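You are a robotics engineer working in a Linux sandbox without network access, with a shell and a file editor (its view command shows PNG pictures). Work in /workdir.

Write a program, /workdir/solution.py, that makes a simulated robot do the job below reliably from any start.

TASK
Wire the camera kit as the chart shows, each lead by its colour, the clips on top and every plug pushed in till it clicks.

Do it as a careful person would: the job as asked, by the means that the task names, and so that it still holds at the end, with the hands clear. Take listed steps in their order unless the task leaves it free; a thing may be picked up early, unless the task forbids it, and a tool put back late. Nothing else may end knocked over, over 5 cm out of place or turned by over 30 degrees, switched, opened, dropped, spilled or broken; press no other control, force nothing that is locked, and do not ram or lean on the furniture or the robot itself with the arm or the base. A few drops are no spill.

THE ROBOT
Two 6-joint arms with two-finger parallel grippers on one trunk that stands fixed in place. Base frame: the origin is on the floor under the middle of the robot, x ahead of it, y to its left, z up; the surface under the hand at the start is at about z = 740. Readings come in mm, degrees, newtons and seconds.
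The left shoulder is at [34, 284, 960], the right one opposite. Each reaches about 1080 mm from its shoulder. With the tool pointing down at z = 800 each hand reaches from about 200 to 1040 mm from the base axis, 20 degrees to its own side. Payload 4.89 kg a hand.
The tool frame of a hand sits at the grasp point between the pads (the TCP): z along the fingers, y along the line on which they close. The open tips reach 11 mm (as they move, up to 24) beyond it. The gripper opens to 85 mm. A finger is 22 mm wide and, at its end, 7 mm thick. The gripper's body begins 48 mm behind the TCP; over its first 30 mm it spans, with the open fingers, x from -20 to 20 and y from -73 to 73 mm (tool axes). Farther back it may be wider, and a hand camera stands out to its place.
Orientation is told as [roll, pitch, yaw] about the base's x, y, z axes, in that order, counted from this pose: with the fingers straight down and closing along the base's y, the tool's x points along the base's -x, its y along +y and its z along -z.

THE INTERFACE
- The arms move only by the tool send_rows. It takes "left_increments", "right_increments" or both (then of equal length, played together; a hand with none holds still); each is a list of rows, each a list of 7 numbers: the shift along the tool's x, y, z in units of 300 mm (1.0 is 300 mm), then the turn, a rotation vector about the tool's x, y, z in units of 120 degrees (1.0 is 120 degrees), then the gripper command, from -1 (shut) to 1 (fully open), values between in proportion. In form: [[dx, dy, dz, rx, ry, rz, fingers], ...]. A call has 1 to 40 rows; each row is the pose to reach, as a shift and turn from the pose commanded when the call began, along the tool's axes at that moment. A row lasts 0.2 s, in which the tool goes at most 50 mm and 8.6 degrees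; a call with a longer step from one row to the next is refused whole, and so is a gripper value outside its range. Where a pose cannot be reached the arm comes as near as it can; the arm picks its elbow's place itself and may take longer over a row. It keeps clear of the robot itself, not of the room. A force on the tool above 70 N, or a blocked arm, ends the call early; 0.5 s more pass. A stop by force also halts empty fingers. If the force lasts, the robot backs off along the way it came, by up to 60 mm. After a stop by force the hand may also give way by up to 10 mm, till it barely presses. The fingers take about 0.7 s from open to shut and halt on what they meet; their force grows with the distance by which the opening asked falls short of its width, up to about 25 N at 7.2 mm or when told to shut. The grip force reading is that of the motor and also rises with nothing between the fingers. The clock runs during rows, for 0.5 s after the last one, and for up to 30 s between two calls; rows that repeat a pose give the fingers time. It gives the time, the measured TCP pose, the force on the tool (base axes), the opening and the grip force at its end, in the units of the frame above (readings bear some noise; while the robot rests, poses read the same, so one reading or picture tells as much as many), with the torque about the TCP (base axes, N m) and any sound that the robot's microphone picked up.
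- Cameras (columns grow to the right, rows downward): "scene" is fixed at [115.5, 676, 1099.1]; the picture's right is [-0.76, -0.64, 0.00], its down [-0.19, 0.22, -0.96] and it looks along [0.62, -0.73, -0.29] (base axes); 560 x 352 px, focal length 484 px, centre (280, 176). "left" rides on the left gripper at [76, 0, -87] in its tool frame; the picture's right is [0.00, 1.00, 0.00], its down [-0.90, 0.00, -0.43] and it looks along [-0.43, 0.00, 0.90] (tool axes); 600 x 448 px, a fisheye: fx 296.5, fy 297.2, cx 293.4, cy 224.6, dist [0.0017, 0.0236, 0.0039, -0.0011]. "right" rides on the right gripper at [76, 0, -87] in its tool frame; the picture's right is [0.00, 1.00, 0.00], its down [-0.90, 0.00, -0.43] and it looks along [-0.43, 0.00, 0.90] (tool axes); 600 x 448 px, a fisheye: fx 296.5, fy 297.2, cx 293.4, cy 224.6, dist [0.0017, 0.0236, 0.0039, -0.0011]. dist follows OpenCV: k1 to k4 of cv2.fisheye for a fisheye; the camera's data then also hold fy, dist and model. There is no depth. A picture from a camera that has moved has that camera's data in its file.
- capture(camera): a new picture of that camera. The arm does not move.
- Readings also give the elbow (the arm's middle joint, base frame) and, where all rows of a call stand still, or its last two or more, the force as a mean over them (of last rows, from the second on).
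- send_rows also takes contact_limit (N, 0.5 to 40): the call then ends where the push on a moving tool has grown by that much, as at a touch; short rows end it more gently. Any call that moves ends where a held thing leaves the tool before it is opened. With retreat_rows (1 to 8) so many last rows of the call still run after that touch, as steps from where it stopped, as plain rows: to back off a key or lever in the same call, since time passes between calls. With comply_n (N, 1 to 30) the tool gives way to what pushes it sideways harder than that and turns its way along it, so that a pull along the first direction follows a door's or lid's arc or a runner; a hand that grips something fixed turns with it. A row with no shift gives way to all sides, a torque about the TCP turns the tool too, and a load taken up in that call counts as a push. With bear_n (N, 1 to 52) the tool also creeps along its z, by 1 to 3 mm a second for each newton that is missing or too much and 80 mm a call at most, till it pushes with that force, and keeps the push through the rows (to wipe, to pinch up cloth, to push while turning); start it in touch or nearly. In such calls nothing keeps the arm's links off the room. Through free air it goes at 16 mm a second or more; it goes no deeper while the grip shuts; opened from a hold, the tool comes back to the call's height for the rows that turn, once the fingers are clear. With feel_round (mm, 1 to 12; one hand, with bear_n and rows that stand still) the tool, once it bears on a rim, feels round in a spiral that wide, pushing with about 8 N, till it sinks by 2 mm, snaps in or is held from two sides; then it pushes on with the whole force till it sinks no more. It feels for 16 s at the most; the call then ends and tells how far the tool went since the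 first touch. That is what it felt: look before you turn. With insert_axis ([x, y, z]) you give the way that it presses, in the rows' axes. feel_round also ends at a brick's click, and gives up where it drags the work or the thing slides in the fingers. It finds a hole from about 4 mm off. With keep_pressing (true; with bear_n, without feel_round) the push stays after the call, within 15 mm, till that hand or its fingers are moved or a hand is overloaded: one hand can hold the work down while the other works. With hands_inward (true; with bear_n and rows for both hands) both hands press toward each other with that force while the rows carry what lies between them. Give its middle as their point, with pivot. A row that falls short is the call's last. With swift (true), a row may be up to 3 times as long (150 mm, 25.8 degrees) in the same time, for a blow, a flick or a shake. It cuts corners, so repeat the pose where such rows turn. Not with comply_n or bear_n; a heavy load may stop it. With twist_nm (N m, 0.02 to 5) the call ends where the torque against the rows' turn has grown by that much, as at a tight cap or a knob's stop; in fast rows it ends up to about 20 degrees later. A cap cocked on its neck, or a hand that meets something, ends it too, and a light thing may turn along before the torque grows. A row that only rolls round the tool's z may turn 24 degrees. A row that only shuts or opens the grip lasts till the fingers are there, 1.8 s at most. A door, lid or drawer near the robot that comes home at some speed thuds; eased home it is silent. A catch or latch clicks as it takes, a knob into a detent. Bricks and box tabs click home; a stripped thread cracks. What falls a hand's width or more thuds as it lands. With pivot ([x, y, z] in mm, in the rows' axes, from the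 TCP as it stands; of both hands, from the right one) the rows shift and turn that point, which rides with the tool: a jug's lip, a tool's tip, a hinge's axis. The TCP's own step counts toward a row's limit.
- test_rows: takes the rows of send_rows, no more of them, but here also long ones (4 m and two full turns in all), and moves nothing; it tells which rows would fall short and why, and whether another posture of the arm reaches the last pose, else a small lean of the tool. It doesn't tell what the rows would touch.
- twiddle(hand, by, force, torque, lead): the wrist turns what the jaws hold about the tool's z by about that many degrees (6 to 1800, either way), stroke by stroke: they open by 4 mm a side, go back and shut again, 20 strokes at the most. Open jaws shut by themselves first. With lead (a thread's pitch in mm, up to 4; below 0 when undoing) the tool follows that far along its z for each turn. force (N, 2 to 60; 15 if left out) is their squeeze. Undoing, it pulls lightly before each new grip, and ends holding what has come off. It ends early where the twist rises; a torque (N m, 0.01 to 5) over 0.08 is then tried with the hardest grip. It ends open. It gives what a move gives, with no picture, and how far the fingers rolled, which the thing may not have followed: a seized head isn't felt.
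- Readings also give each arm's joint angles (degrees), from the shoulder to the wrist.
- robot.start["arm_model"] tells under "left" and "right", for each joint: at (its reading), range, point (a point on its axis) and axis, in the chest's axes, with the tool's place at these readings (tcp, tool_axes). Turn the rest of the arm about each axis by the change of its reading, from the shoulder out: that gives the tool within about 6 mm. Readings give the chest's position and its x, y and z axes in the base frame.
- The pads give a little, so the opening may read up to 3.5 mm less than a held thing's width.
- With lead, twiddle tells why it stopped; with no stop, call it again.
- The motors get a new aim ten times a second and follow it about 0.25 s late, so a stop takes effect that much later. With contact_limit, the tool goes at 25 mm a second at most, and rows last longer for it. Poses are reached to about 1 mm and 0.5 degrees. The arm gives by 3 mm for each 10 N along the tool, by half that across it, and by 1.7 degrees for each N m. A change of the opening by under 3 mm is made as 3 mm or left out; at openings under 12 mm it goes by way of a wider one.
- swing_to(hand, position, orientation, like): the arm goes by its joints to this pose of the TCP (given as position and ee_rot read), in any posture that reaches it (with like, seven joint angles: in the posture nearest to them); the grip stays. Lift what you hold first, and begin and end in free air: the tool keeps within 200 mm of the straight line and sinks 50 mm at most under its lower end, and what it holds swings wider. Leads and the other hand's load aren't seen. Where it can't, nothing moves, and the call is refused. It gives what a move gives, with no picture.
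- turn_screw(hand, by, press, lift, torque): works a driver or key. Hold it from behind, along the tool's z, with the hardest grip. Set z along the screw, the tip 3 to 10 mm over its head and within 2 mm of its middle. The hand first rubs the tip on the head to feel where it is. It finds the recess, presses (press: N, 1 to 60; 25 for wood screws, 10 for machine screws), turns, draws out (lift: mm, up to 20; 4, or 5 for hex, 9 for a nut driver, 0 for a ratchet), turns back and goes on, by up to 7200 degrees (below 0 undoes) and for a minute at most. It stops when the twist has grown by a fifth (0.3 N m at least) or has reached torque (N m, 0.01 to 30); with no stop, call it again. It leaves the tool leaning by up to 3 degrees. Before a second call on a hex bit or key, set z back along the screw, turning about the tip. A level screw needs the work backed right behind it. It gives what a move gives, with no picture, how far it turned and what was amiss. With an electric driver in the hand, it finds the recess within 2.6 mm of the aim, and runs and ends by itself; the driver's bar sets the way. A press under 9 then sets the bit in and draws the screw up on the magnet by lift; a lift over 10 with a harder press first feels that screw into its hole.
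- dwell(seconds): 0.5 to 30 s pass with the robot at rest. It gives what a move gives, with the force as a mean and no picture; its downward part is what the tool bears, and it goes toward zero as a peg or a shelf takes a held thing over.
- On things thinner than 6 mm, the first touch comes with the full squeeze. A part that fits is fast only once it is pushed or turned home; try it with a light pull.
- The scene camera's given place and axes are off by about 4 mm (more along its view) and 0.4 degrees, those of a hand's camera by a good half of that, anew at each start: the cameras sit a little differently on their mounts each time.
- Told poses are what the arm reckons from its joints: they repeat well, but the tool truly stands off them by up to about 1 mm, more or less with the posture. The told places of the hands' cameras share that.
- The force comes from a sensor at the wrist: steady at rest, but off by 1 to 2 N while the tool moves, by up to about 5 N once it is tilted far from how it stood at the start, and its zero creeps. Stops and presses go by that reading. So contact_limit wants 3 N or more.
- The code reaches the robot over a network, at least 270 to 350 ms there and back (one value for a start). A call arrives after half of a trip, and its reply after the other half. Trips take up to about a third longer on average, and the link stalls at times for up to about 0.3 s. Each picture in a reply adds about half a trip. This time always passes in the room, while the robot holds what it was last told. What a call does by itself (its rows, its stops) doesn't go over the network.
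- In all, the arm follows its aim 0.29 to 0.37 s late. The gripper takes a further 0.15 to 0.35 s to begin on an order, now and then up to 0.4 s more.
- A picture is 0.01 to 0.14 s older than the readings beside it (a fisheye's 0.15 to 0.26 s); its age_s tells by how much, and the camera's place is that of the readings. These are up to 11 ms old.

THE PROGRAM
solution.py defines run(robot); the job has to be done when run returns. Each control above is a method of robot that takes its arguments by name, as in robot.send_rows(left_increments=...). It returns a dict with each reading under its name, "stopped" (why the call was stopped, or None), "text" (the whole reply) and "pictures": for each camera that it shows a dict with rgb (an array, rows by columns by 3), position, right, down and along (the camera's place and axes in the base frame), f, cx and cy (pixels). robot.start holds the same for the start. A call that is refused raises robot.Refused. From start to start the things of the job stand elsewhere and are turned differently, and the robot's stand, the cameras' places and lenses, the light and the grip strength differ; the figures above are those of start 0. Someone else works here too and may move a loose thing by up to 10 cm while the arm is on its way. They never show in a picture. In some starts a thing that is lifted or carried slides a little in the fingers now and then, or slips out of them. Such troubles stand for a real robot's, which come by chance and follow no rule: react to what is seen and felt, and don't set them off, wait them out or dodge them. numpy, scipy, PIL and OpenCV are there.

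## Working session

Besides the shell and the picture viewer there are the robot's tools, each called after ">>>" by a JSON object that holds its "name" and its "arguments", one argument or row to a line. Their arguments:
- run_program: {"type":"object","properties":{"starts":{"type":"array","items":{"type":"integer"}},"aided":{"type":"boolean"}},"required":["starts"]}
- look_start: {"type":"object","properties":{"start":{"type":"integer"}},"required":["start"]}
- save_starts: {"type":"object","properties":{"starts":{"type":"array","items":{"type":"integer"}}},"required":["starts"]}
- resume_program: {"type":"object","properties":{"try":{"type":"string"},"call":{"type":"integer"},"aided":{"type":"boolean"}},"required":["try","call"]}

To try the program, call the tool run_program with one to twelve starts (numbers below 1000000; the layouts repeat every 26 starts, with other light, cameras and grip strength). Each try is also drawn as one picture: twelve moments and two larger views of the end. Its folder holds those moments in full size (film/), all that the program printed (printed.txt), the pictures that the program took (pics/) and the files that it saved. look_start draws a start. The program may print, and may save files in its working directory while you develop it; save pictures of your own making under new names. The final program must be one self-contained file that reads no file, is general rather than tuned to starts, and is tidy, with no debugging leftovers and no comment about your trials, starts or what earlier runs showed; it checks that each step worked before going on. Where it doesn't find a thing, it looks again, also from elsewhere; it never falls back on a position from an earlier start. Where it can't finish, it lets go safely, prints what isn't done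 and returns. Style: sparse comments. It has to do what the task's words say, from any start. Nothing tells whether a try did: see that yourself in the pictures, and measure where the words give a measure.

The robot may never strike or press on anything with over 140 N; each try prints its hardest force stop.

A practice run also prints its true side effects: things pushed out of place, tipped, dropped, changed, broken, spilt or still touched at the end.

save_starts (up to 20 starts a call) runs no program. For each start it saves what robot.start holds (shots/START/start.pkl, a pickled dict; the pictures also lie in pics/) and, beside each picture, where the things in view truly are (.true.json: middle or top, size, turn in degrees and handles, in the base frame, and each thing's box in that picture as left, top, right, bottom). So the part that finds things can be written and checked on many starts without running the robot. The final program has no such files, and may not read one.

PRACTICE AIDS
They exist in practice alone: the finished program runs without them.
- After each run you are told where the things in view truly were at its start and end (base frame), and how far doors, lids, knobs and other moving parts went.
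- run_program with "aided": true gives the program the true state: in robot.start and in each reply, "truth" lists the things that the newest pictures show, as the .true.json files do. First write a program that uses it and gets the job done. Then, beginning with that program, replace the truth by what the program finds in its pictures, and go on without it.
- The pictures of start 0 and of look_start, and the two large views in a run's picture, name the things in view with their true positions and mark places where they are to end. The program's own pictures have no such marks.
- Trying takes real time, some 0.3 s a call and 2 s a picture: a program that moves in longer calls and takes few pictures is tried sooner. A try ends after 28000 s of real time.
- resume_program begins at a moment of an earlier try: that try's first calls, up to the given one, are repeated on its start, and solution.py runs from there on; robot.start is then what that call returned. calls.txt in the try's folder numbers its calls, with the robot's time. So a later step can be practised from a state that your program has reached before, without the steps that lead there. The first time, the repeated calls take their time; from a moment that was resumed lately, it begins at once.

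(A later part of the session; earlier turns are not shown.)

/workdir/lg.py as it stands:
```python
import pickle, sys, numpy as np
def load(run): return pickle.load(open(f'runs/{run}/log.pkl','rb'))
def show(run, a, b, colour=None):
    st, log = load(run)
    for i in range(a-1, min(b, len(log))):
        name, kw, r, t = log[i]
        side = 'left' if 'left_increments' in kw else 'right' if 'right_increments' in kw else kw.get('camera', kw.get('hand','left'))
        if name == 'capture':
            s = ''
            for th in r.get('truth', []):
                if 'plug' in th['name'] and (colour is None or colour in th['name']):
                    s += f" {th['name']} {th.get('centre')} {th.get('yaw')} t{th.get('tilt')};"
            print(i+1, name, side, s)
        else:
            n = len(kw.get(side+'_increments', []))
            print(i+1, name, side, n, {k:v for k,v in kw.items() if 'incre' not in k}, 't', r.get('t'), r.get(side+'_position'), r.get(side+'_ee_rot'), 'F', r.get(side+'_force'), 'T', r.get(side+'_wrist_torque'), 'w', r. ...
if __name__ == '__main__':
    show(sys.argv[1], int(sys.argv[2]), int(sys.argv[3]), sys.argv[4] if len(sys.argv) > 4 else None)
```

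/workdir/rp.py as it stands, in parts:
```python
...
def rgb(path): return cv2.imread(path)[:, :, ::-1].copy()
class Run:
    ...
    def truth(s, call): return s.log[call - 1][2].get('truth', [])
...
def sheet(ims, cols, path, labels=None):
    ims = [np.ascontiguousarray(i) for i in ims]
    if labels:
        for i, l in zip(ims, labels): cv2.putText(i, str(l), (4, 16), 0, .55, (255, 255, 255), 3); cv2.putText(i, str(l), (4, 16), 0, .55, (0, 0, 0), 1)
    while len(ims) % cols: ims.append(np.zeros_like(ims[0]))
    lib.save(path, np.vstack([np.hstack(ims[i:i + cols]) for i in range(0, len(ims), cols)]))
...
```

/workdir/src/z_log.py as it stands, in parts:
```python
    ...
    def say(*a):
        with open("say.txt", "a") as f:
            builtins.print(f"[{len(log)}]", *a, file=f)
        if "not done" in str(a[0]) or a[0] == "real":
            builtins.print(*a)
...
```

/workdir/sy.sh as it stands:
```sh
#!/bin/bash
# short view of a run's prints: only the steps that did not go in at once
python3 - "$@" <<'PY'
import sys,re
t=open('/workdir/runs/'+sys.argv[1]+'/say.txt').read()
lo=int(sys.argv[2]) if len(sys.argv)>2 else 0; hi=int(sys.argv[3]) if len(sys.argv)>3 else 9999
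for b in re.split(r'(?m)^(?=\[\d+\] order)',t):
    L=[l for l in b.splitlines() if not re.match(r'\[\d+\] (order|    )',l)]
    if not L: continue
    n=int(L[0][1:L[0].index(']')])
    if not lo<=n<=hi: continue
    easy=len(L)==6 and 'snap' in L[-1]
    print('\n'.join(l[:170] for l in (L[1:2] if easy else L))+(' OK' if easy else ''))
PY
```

View /workdir/v/s.png

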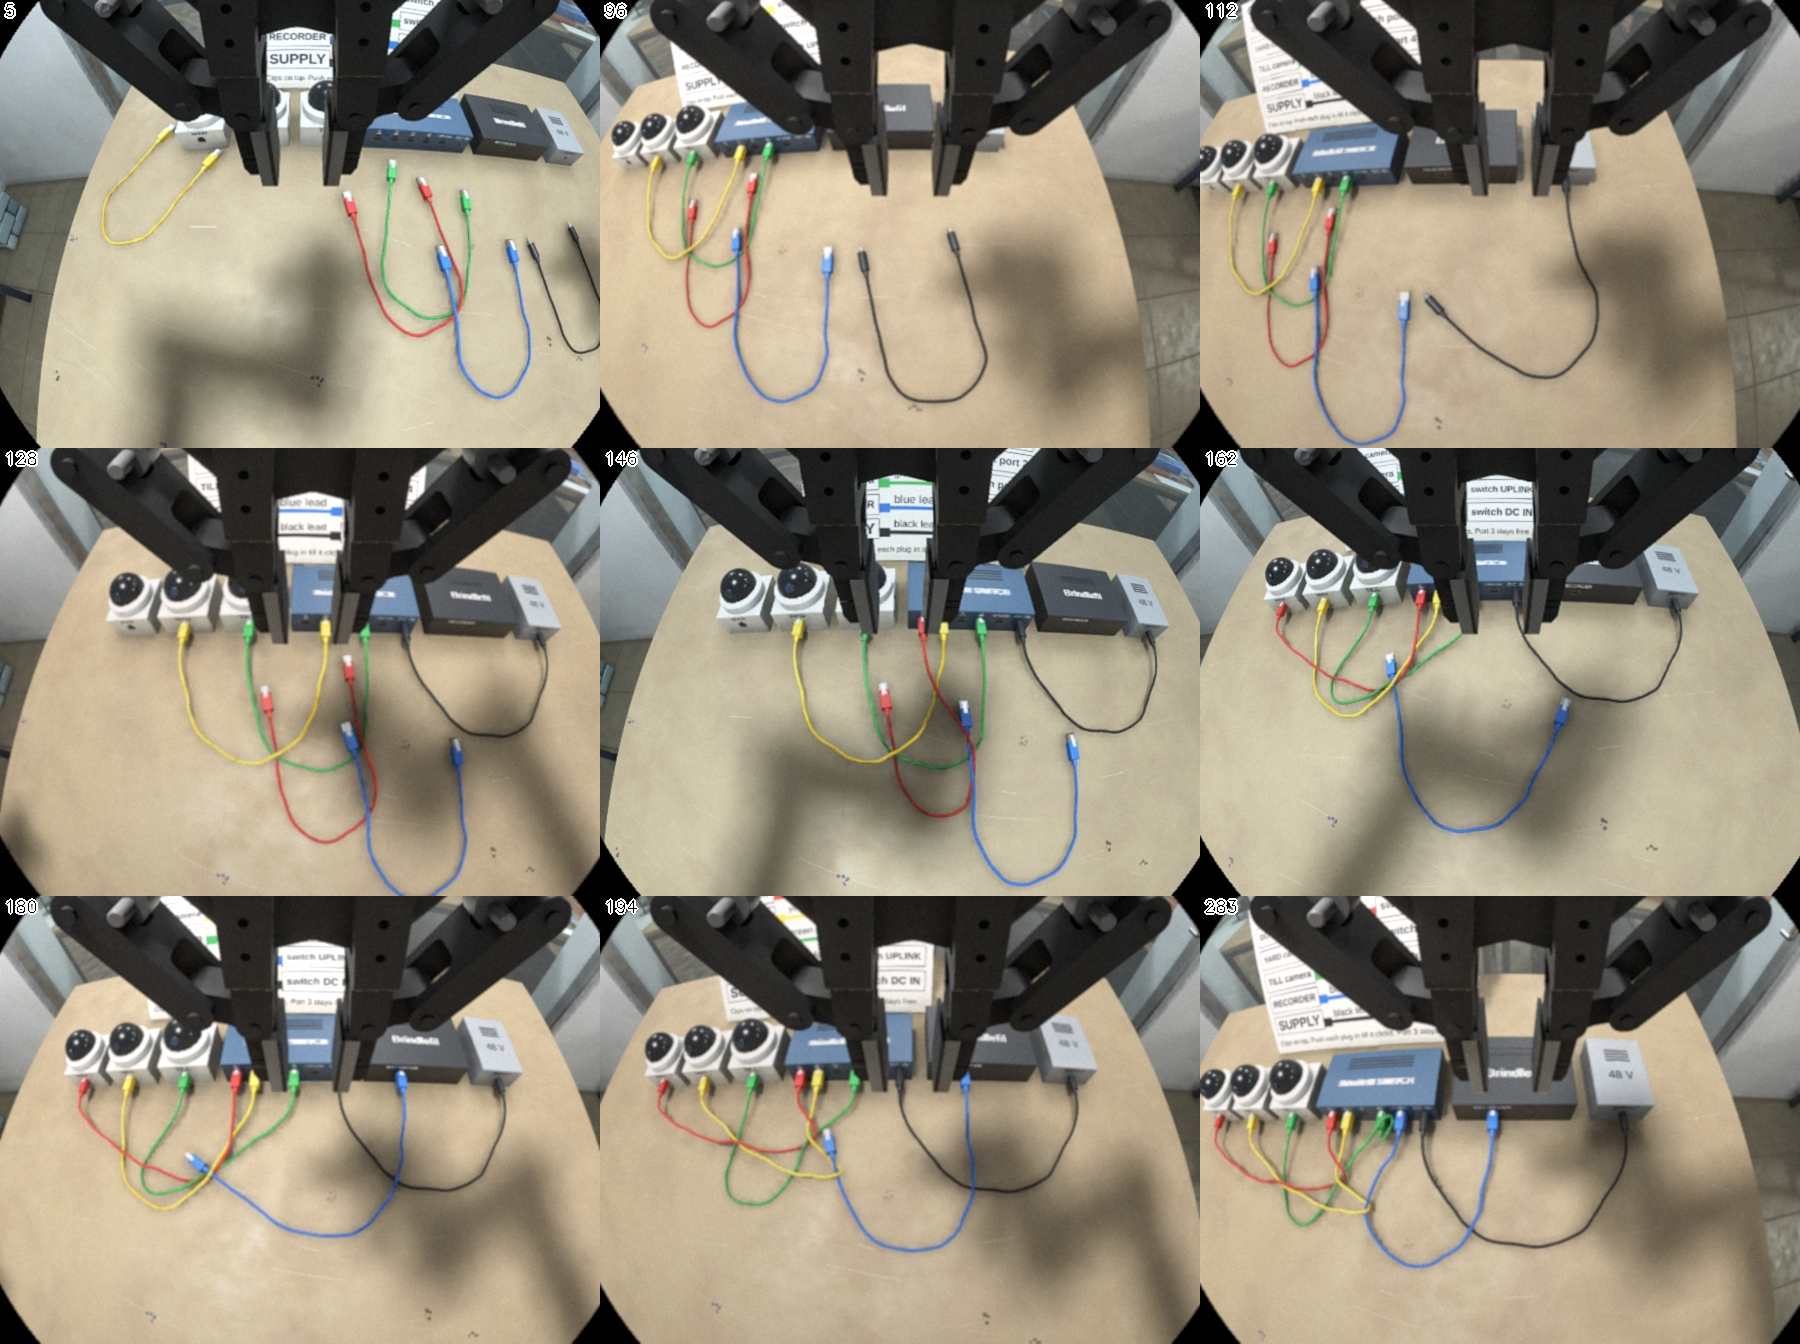

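```bash
cd /workdir && ./sy.sh 021_start59; ./sy.sh 021_start57 | grep -v OK
```

```text
[11]   close TILL [-49.1  -6.2] 4 0.89 [0. 0.] ('left', 0, False, -5.0) OK
[27]   close port 4 [ -35.5 -130.8] -11 0.89 [0. 0.] ('left', 0, False, -5.0) OK
[44]   close port 2 [-114.1  252.3] -10 0.86 [0. 0.] ('left', 0, False, -5.0) OK
[59] yellow 0 [([-99.0, 308.0], 61, 0.85)]
[61]   close YARD [-99.1 307.9] 59 0.82 [0. 0.] ('left', 0, False, -5.0)
[65]   take 0.5 13.9
[67]   nose moved [-2.2 -0.1 -1.3] dip -2.8 match 0.81 socket [-7.  -0.6  0. ] 0.85 yellow True 13.9
[69]   in 0 1.1 6.5 [-7.2 -0.1  1.3] []
[70]   home 0 [9.  0.2 0.6] [-4.5  0.9  0.5] []
[72]   home -3.5 [12.9  0.4  1. ] [-5.2 -0.4  1. ] ['snap']
[80] red 0 [([-75.0, -75.0], -15, 0.9), ([-51.0, 52.0], -14, 0.86)]
[82]   close DOOR [-47.5  51.2] -13 0.88 [0. 0.] ('left', 0, False, -5.0)
[86]   take 0.2 13.9
[88]   nose moved [-0.9  0.1 -2.7] dip -5.6 match 0.73 socket [-7.   0.6  0. ] 0.66 red True 13.9
[90]   in 0 1.1 0.4 [-0.5 -0.3 -0.5] []
[93]   in 0 3.4 5.1 [ 3.8 -1.1 -2.8] []
[94]   home 0 [5.2 0.4 1.6] [-2.3  0.  -0.9] []
[97]   in 0 -1.3 0.1 [-0.1 -0.2 -0.2] []
[100]   in 0 5.6 -1.2 [-2.1 -0.6  0.3] []
[103]   in 0 -3.6 -1.1 [-0.8  0.1  0.6] []
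[106]   in 2.5 1.1 -1.3 [-1.6 -0.5  0.2] []
[109]   in -2.5 1.1 -0.9 [-2.2 -0.1  0.2] []
[117] red 1 [([-78.0, 309.0], 28, 0.89), ([-62.0, -37.0], -55, 0.77)]
[119]   close DOOR [-77.2 308.8] 27 0.87 [0. 0.] ('left', 0, False, -5.0)
[123]   take 0.4 13.9
[125]   nose moved [-0.6 -0.1 -1.6] dip -3.2 match 0.75 socket [-4.7  0.8  0. ] 0.41 red True 13.9
[127]   in 0 1.1 2.8 [-0.5  0.1 -1.1] []
[130]   in 0 3.4 2.3 [ 2.6 -0.4 -2.9] []
[133]   in 0 -1.3 -2.4 [-0.3 -1.3 -0.2] []
[136]   in 0 5.6 -4.1 [-1.4 -0.3  0.2] []
[139]   in 0 -3.6 -4.0 [-1.3 -0.5  0. ] []
[142]   in 2.5 1.1 -3.9 [-1.7 -0.5 -0.7] []
[145]   in -2.5 1.1 -3.8 [-1.4 -0.7  0. ] []
[153] red 2 [([-80.0, 291.0], 21, 0.88), ([-65.0, -29.0], -51, 0.78)]
[155]   close DOOR [-80.3 290.6] 20 0.88 [0. 0.] ('left', 0, False, -5.0)
[159]   take 0.6 13.9
[161]   nose moved [-1.1  0.2 -1.8] dip -3.7 match 0.76 socket [-5.   0.6  0. ] 0.48 red True 13.9
[163]   in 0 1.1 3.4 [-1.5  0.3 -0.3] []
[166]   in 0 3.4 3.0 [-2.2  0.  -3.2] []
[169]   in 0 -1.3 -1.7 [-2.1 -1.2  4.7] []
[172]   in 0 5.6 -3.5 [-1.6 -0.5 -0.7] []
[175]   in 0 -3.6 -3.4 [-1.8 -0.2  1. ] []
[178]   in 2.5 1.1 -3.7 [-1.8  0.   0.1] []
[181]   in -2.5 1.1 -3.4 [-0.7 -0.3 -0.4] []
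[189] red 3 [([-76.0, 309.0], 25, 0.88), ([-68.0, -22.0], -49, 0.73)]
[191]   close DOOR [-76.4 308. ] 24 0.88 [0. 0.] ('left', 0, False, -5.0)
[195]   take 0.4 13.9
[197]   nose moved [-1.3  0.1 -1.1] dip -2.3 match 0.74 socket [-7.   0.4  0. ] 0.45 red True 13.9
[199]   in 0 1.1 5.2 [-0.7  0.2 -0.1] []
[200]   home 0 [7.1 0.3 0.7] [-2.3  0.5 -1.4] []
[202]   home -3.5 [12.   0.5  0.9] [-3.2 -0.6  0. ] ['snap']
[207] red 0 [([-68.0, -21.0], -46, 0.74)]
[209]   close port 1 [-68.7 -21.5] -47 0.87 [ 74. 194.] None
[209]   pull plan red [-74. -16.] -47 [ 4. 31.] back 7 turn 46 raised True clutter 8 cost 0.95 116
[213]   take 12.4 3.2
[213]   no hold 12.4 3.2
[218] red 1 [([-58.0, -14.0], -45, 0.87)]
[220]   close port 1 [-59.2 -14.9] -45 0.88 [ 18. 193.] None
[220]   pull plan red [-69.  -5.] -45 [-4. 20.] back 14 turn 44 raised True clutter 0 cost 1.04 150
[223]   take 5.4 13.9
[233]   close port 1 [-61.5  13.7] -28 0.88 [0. 0.] ('left', 0, False, -5.0) OK
[250]   close UPLINK [-153.8 -180.1] 2 0.88 [0. 0.] ('left', 0, False, -5.0) OK
[268]   close RECORDER [-144.  -308.2] -12 0.89 [0. 0.] ('right', 0, False, -5.0) OK
[287]   close SUPPLY [-176.9 -368.5] -7 0.91 [0. 0.] ('right', 0, False, -5.0) OK
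[303] black 0 [([-167.0, -248.0], 30, 0.0)]
[303]   close DC IN [-167.1 -248.3] 30 0.0 [ 47. 144.] None
[303]   pull plan black [-197. -266.] 27 [25. 54.] back 35 turn -30 raised False clutter 0 cost 1.48 78
[305]   cable [-197. -266.] 27 0.92 0
[309]   take 0.3 2.7
[317] black 1 [([-100.0, -193.0], 36, 0.85)]
[320]   close DC IN [ -98.6 -193.7] 34 0.94 [0. 0.] ('left', 0, False, -5.0)
[324]   take 0.6 12.8
[326]   nose moved [-0.2 -0.1 -0.3] dip -0.8 match 0.79 socket [-2.6 -1.3  0. ] 1.0 black False 12.8
[328]   in 0 1.1 3.4 [-1.7  0.1  0.3] []
[331]   in 0 3.4 3.4 [ 0.4  0.7 -2.9] []
[334]   in 0 -1.3 0.9 [-0.8  0.1  2.2] []
[337]   in 0 5.6 -0.9 [-0.7  0.2 -0.3] []
[340]   in 0 -3.6 -0.8 [-1.8  0.   0. ] []
[343]   in 2.5 1.1 3.1 [ 1.4 -2.8 -1.3] []
[346]   in -2.5 1.1 2.9 [ 0.7  3.2 -1.3] []
[354] black 2 [([-77.0, -165.0], 34, 0.79)]
[356]   close DC IN [ -77.2 -165. ] 33 0.94 [0. 0.] ('left', 0, False, -5.0)
[360]   take 0.3 12.8
[362]   nose moved [ 0.5  0.  -0.4] dip -0.8 match 0.76 socket [-2.8 -1.5  0. ] 1.0 black False 12.8
[364]   in 0 1.1 3.6 [-0.9 -0.1 -0.3] []
[365]   home 0 [8.3 0.3 0.7] [-1.7  0.2  0.1] ['snap']
[375] real 1644 in calls 1569 pictures 57 161
[146] black 0 [([-96.0, -367.0], 22, 0.92), ([-52.0, -487.0], 20, 0.9)]
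[148]   close SUPPLY [ -52.1 -486.7] 20 0.92 [0. 0.] ('right', 0, False, -5.0)
[152]   take -0.5 12.9
[154]   nose moved [ 1.6 -0.1 -0.1] dip 0.1 match 0.69 socket [-2.5  0.8  0. ] 1.0 black False 12.9
[156]   in 0 1.1 3.4 [-1.3  0.1 -1.7] []
[159]   in 0 3.4 -1.2 [-0.8  0.8 -4.3] []
[162]   in 0 -1.3 -1.0 [-0.7  0.8  1.8] []
[165]   in 0 5.6 -1.1 [-0.9  0.3 -0.1] []
[168]   in 0 -3.6 -1.2 [-0.6  0.3 -0.2] []
[171]   in 2.5 1.1 -0.8 [-0.4 -4.2 -2.7] []
[174]   in -2.5 1.1 3.3 [ 1.3  1.9 -2.3] []
[198] black 0 [([-95.0, -362.0], -3, 0.88)]
[200]   close DC IN [ -95.1 -361.6] -3 0.93 [0. 0.] ('right', 0, False, -5.0)
[204]   take -0.8 12.9
[206]   nose moved [ 1.3 -0.1 -0.2] dip -0.3 match 0.72 socket [-2.4 -0.1  0. ] 1.0 black False 12.9
[208]   in 0 1.1 4.0 [ 0.5  0.5 -1.3] []
[209]   home 0 [8.6 0.  0.2] [-1.1 -0.3 -1.2] ['snap']
[218] real 991 in calls 941 pictures 40 125
```

```bash
cd /workdir && grep "order" runs/021_start55/say.txt | cut -c1-220 | head -5; ./sy.sh 021_start55 | cut -c1-150; python3 - <<'EOF'
from rp import *
r=Run('021_start59')
ims=[];lab=[]
for c in (17,67,88,125,161,197):
    c=min(r.calls,key=lambda x:abs(x-c)); ims.append(cv2.resize(rgb(r.files[c])[::-1,::-1][60:210,230:380],None,fx=3,fy=3,interpolation=cv2.INTER_CUBIC)); lab.append(c)
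sheet(ims,3,'v/s.png',lab)
EOF
```

```text
[6] order ('red', 'green', 'blue', 'yellow', 'black') {('red', 'green'): 0.5, ('green', 'blue'): 1.1, ('blue', 'green'): 0.5, ('blue', 'black'): 0.5}
[24] order ('red', 'green', 'blue', 'yellow', 'black') {('blue', 'green'): 0.5, ('blue', 'black'): 0.5, ('black', 'green'): 0.5}
[41] order ('green', 'yellow', 'blue', 'black') {('green', 'black'): 0.5, ('blue', 'green'): 0.5, ('black', 'green'): 0.5}
[58] order ('green', 'blue', 'yellow', 'black') {('red', 'yellow'): 0.6}
[70] order ('green', 'blue', 'yellow', 'black') {('red', 'yellow'): 0.6, ('blue', 'black'): 0.5}
[11]   close port 1 [-141.7  -96. ] 6 0.9 [0. 0.] ('left', 0, False, -5.0) OK
[28]   close DOOR [-130.6   50. ] -8 0.9 [0. 0.] ('left', 0, False, -5.0) OK
[45]   close TILL [-125.4  -29.6] 20 0.9 [0. 0.] ('left', 0, False, -5.0) OK
[60] green 0 [([-67.0, -149.0], 18, 0.89)]
[62]   close port 4 [ -66.6 -147.5] 19 0.89 [0. 0.] ('left', 0, False, -5.0)
[66]   take 0.1 14.0
[67]   carry failed [-0.2 -0.6 -0.6] 0.0 stopped in row 5 (left hand): the held thing left the tool; the commanded pose is now the measured one
[74]   close port 4 [ -61.4 -144.7] 14 0.89 [0. 0.] ('left', 0, False, -5.0) OK
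[91]   close RECORDER [ -76.4 -310.1] -15 0.88 [0. 0.] ('left', 0, False, -5.0) OK
[106] blue 0 [([-133.0, -239.0], 169, 0.71)]
[109]   gone
[111] blue 1 [([-55.0, -86.0], -21, 0.86)]
[113]   close UPLINK [ -52.  -101.6] -20 0.85 [  0. 152.] None
[113]   pull plan blue [-95. -88.] -13 [ -8. -45.] back 45 turn 20 raised False clutter 44 cost 3.27 122
[115]   cable [-95. -88.] -13 1.0 44
[119]   take -0.2 3.1
[120]   pull stopped [ 3.2  0.6 -0.3]
[127] blue 2 [([-132.0, -240.0], 170, 0.73)]
[129]   gone
[131] blue 3 [([-55.0, -90.0], -22, 0.87)]
[133]   close UPLINK [ -52.  -102.8] -17 0.86 [  0. 146.] None
[133]   pull plan blue [-95. -90.] -13 [ -8. -43.] back 45 turn 17 raised False clutter 16 cost 1.49 137
[135]   cable [-95. -90.] -13 1.0 16
[139]   take -0.1 3.1
[140]   pull stopped [3.9 0.7 0.6]
[149] blue 4 [([-50.0, -102.0], -17, 0.86)]
[151]   close UPLINK [ -50.5 -102.1] -17 0.86 [  0. 151.] None
[151]   pull plan blue [-94. -90.] -14 [-14. -43.] back 45 turn 17 raised False clutter 26 cost 2.24 139
[153]   cable [-94. -90.] -14 1.0 26
[157]   take -0.3 3.1
[158]   pull stopped [3.9 0.2 0.1]
[167] blue 5 [([-50.0, -104.0], -19, 0.85)]
[169]   close UPLINK [ -53.  -104.2] -18 0.85 [  0. 140.] None
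[169]   pull plan blue [-86. -93.] -18 [ -7. -35.] back 35 turn 9 raised False clutter 40 cost 3.15 139
[171]   cable [-86. -93.] -18 1.0 40
[175]   take -0.3 3.6
[176]   pull stopped [ 3.8  0.7 -0.4]
[185] blue 6 [([-50.0, -105.0], -20, 0.85)]
[187]   close UPLINK [ -51.8 -105.5] -17 0.85 [  0. 140.] None
[187]   pull plan blue [-85. -94.] -18 [-12. -30.] back 35 turn 0 raised False clutter 28 cost 2.8 139
[189]   cable [-85. -94.] -18 1.0 28
[193]   take -0.1 3.1
[194]   pull stopped [ 3.3  1.7 -0.5]
[203] blue 7 [([-51.0, -107.0], -22, 0.85)]
[205]   close UPLINK [ -51.2 -107.2] -22 0.85 [  0. 130.] None
[205]   pull plan blue [-84. -96.] -18 [-12. -30.] back 35 turn 0 raised False clutter 26 cost 2.88 144
[207]   cable [-84. -96.] -18 1.0 26
[211]   take -0.2 3.1
[212]   pull stopped [3.3 1.  0. ]
[219] black 0 [([-182.0, -355.0], -19, 0.76), ([-134.0, -234.0], -28, 0.7)]
[221]   close SUPPLY [-180.8 -352.1] -19 0.87 [0. 0.] ('right', 0, False, -5.0)
[225]   take -0.3 12.7
[227]   nose moved [ 0.9 -0.  -0.2] dip -0.4 match 0.66 socket [-2.4  3.5  0. ] 1.0 black False 12.7
[229]   nose moved [ 0.9 -0.1 -0.2] dip -0.2 match 0.68 socket [-1.8  3.2  0. ] 1.0 black False 12.7
[231]   in 0 1.1 3.9 [ 1.3  2.6 -0.5] []
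[232]   home 0 [10.   0.5 -0.1] [-1.7  3.3 -0.3] ['snap']
[239]   close DC IN [-129.5 -207.4] 32 0.84 [0. 0.] ('right', 0, False, -5.0) OK
[253] blue 8 [([-61.0, -103.0], -20, 0.68)]
[255]   close UPLINK [ -49.7 -110.8] -20 0.81 [  0. 112.] None
[255]   pull plan blue [-92. -95.] -20 [-14.  53.] back 45 turn 10 raised False clutter 6 cost 2.03 152
[257]   cable [-92. -95.] -20 0.99 6
[261]   take -0.2 3.1
[262]   pull stopped [ 4.4  0.3 -0.2]
[269] blue 9 [([-61.0, -103.0], -20, 0.72)]
[271]   close UPLINK [ -50.9 -111.7] -22 0.81 [ 0. 96.] None
[271]   pull plan blue [-92. -94.] -22 [-15.  52.] back 45 turn 11 raised False clutter 2 cost 2.27 165
[273]   cable [-92. -94.] -22 1.0 2
[277]   take -0.3 3.1
[278]   pull stopped [-0.7 -0.8 -0.3]
[294] press DOOR 14.0 [-25.5 296.3  25.6] True []
[302] press TILL 14.0 [-24.9  86.2  26.6] True []
[310] press port 1 14.0 [-25.1   1.3  26.3] True []
[317] press port 4 0.0 [-25.2 -87.4  26.3] False []
[324]   close port 4 [-27.5 -69.4] 35 0.9 [0. 1.] ('left', 6, False, -14.0) OK
[341]   close port 2 [-189.1  205. ] -7 0.86 [4. 0.] ('left', 0, False, -5.0) OK
[358]   close YARD [-163.8  299.4] 70 0.84 [0. 0.] ('left', 0, False, -5.0) OK
[375] blue 10 [([-44.0, -104.0], -27, 0.85)]
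[377]   close UPLINK [ -44.2 -103.8] -27 0.85 [ 0. 68.] None
[377]   pull plan blue [-189.  -90.] 36 [-42. -24.] back 110.0 turn 0 raised False clutter 0 cost 5.1 165
[379]   cable [-189.  -90.] 36 0.99 0
[383]   take 0.3 3.6
[391] blue 11 [([-91.0, -101.0], -14, 0.88)]
[393]   close UPLINK [ -90.  -101.2] -16 0.88 [  0. 156.] ('left', 0, True, -5.0)
[396]   take 5.4 14.0
[398]   nose moved [-1.5  0.   0.4] dip 1.8 match 0.86 socket [-1.5  0.1  0. ] 1.0 blue True 14.0
[400]   in 0 1.1 5.2 [-0.7 -0.3 -1.4] []
[401]   home 0 [ 8.7  0.  -0.4] [-0.4 -0.7 -1.5] []
[403]   home -3.5 [14.7 -0.1 -0.2] [-17.9   3.2  -2.1] ['snap']
[414] real 1614 in calls 1488 pictures 80 187
```

View /workdir/v/s.png

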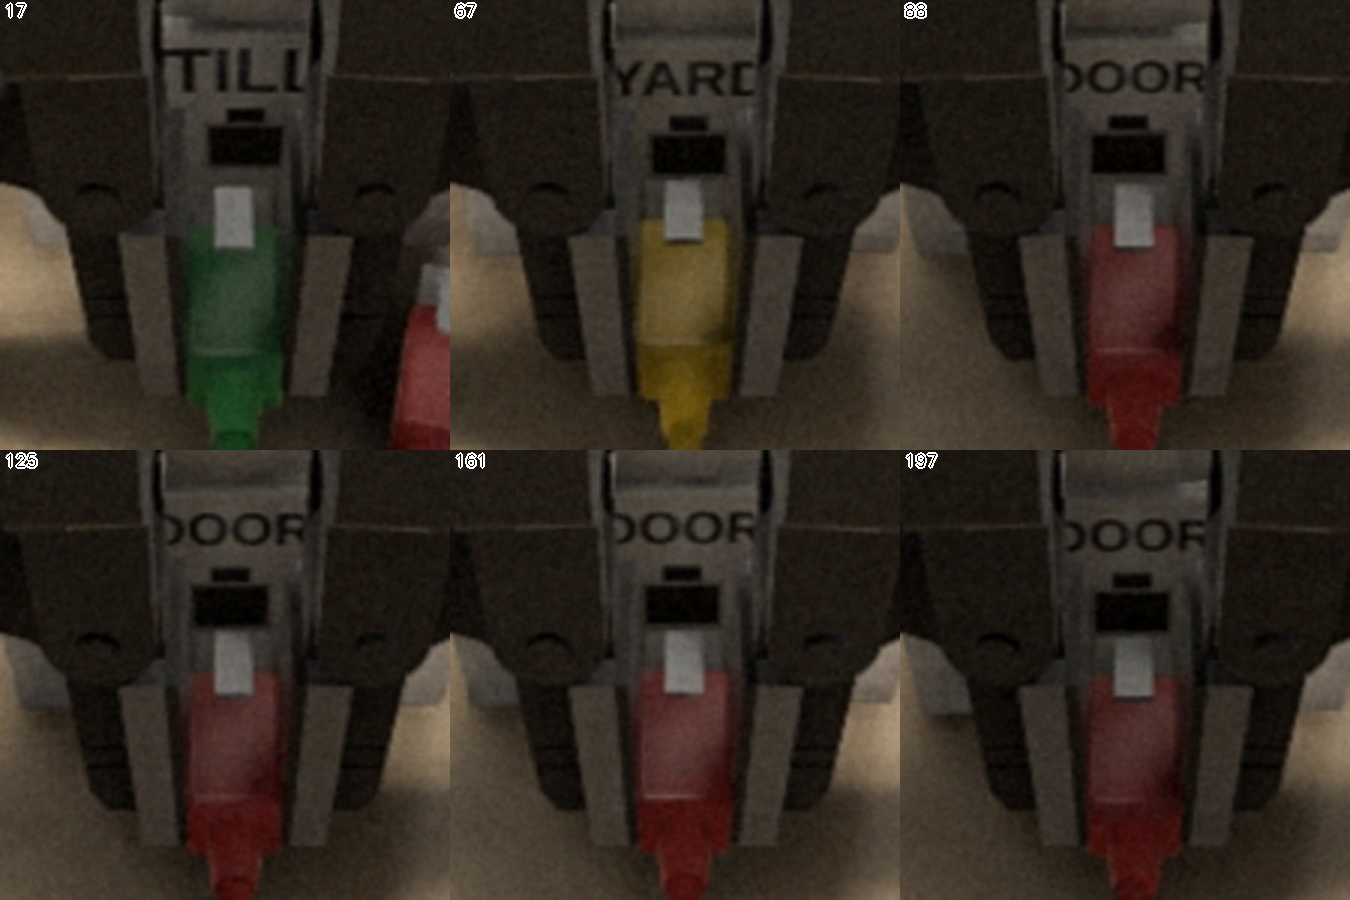

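```bash
cd /workdir && cat > t20.py <<'EOF'
from rp import *
import sys, os
from multiprocessing import Pool
def one(n):
    r=Run(n); k=r.kit
    last=[t for c in r.calls[-2:] for t in r.truth(c) if t['name']=='red plug']
    p=min((t['centre'] for t in last), key=lambda c:c[1]); face=round((p[0]+11.5)/10)*10; y=round(p[1]/5)*5
    s=open(f'runs/{n}/say.txt').read()
    so=[float(x) for x in re.findall(r'socket \[ ?(-?[\d.]+)',s)]
    return n, (k.origin[:2]-[face,y]).round(1), round(k.yaw,2), face, y, 'mouth x', np.median(so), min(so), max(so)
with Pool(8) as P:
    for o in P.map(one,[os.path.basename(d) for a in sys.argv[1:] for d in sorted(glob.glob('runs/'+a+'*'))]): print(*o)
EOF
nproc; python3 t20.py 020 021 017
```

```text
2
020_start28 [0.  0.5] 0.2 780 95 mouth x -2.8499999999999996 -3.3 -0.9
020_start34 [ 1. -1.] -0.1 830 45 mouth x -1.75 -2.8 -1.3
020_start39 [-2.5 -0.5] -0.2 830 95 mouth x 0.8500000000000001 -0.6 2.3
020_start40 [-2.  -0.5] -0.1 830 45 mouth x -0.05 -0.5 0.8
020_start41 [ 0.5 -1. ] 0.2 830 145 mouth x -2.6 -3.5 -1.0
020_start42 [ 1.5 -1. ] 0.0 830 -5 mouth x -3.25 -3.9 -2.7
020_start43 [ 0. -1.] 0.2 830 95 mouth x -1.5 -2.4 -1.2
020_start44 [-1. -1.] 0.2 830 -5 mouth x -1.95 -3.1 -0.8
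020_start53 [2. 1.] -0.5 780 195 mouth x -1.35 -5.1 1.2
020_start54 [ 1.5 -0.5] 0.0 780 95 mouth x -2.7 -3.7 -1.0
020_start56 [-1.5 -0.5] -0.1 830 45 mouth x 0.0 -0.7 2.9
020_start60 [-1.5  0.5] 0.3 830 45 mouth x -1.05 -1.9 0.3
021_start45 [2. 0.] -0.3 830 145 mouth x -2.45 -4.3 -0.5
021_start46 [ 1.  -0.5] -0.2 880 95 mouth x -1.45 -2.6 -0.3
021_start47 [-1.5  0.5] 0.2 880 -5 mouth x -0.2 -1.3 0.4
021_start48 [-1.  -0.5] 0.4 780 195 mouth x -1.2 -2.8 0.5
021_start49 [ 1. -1.] 0.0 880 95 mouth x -1.7 -2.4 -1.4
021_start50 [-3. -1.] -0.2 830 -5 mouth x -0.25 -1.9 2.5
021_start51 [ 0.5 -0.5] 0.0 830 95 mouth x -1.7 -2.5 -1.2
021_start52 [-0.5 -1. ] 0.0 830 45 mouth x -1.95 -2.5 -1.3
021_start55 [ 0.5 -2. ] 0.0 830 145 mouth x -1.8 -2.4 -1.4
021_start57 [ 1.5 -1. ] 0.0 880 -5 mouth x -2.7 -3.9 -2.4
021_start58 [ 2.  -1.5] 0.2 780 195 mouth x -2.4 -4.6 -1.5
021_start59 [5.5 1. ] -0.7 880 195 mouth x -4.35 -7.0 -0.6
017_start23 [-2.5  0. ] -0.2 880 95 mouth x 0.6 -0.6 1.8
017_start26 [-1. -2.] 0.0 830 45 mouth x -0.8500000000000001 -1.4 -0.2
017_start27 [ 1. -1.] -0.2 780 195 mouth x -1.45 -3.1 -0.4
017_start28 [0.  0.5] 0.2 780 95 mouth x -2.8499999999999996 -3.3 2.1
017_start30 [-2.  0.] 0.0 830 45 mouth x 0.3 -0.2 0.7
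017_start31 [-1.5  0. ] -0.3 880 -5 mouth x 0.1 -1.1 1.6
017_start33 [2.  0.5] -0.2 880 195 mouth x -2.05 -3.3 -1.4
017_start34 [41.5 44.5] -0.2 790 0 mouth x -2.3 -3.4 -1.3
017_start35 [ 1.5 -0.5] -0.1 880 195 mouth x -3.1500000000000004 -4.2 -1.4
017_start36 [2.  0.5] -0.2 830 45 mouth x -2.9 -3.9 -1.6
017_start37 [-1.5  0.5] 0.4 880 45 mouth x -0.7 -2.4 -0.1
017_start38 [-1.5 -1.5] 0.3 880 95 mouth x -0.6499999999999999 -1.8 0.4
```

```bash
cd /workdir && python3 - <<'EOF'
from rp import *
r=Run('021_start55')
ims=[];lab=[]
for c in (6,60,89,106,113,115,133,205,271):
    c=min(r.calls,key=lambda x:abs(x-c)); im=rgb(r.files[c])[::-1,::-1]
    if c>110: im=cv2.resize(im[150:448,100:500],(600,448),interpolation=cv2.INTER_CUBIC)
    ims.append(im); lab.append(c)
sheet(ims,3,'v/s.png',lab)
EOF
python3 lg.py 021_start55 116 124 | cut -c1-200
```

```text
116 send_rows right 4 {} t 276.8 [735.8, 55.9, 783.8] [-0.1, 0.2, -12.8] F [0.8, -0.3, 0.6] T [0.03, 0.13, 0.04] w 13.3 None | None
117 send_rows right 7 {'contact_limit': 5} t 279.3 [735.7, 55.7, 764.1] [-0.1, 0.2, -12.8] F [0.8, 0.1, 1.8] T [-0.06, 0.12, 0.02] w 13.5 None | stopped in row 7 (right hand): the force on the tool ch
118 send_rows right 1 {} t 280.5 [735.2, 54.8, 764.4] [0.3, -0.2, -12.4] F [1.1, 0.2, 0.8] T [-0.03, 0.17, 0.01] w 13.5 None | None
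119 send_rows right 1 {} t 282.3 [735.4, 54.7, 764.5] [0.2, -0.2, -12.4] F [1.5, 0.5, 0.7] T [-0.03, 0.16, 0.01] w 3.1 None | None
120 send_rows right 6 {'contact_limit': 5} t 284.0 [733.2, 55.3, 770.0] [0.3, -0.2, -12.4] F [3.2, 0.6, -0.3] T [-0.09, 0.08, 0.0] w 3.1 None | stopped in row 3 (right hand): the force on the tool cha
121 send_rows right 1 {} t 285.2 [734.7, 55.7, 769.6] [-0.3, -0.2, -12.4] F [-0.4, 0.5, 0.0] T [-0.12, 0.15, -0.01] w 3.1 None | None
122 send_rows right 2 {'contact_limit': 4} t 286.6 [734.9, 55.6, 765.2] [-0.3, -0.2, -12.4] F [0.6, 0.4, 0.5] T [-0.08, 0.13, 0.01] w 3.1 None | None
123 send_rows right 1 {} t 288.3 [734.9, 55.7, 765.3] [-0.3, -0.2, -12.4] F [0.6, 0.3, 0.7] T [-0.05, 0.11, 0.01] w 24.4 None | None
124 send_rows right 2 {} t 289.7 [734.7, 55.8, 799.6] [0.2, -0.2, -12.4] F [1.0, 0.0, -0.2] T [0.0, 0.15, -0.01] w 24.4 None | None
```

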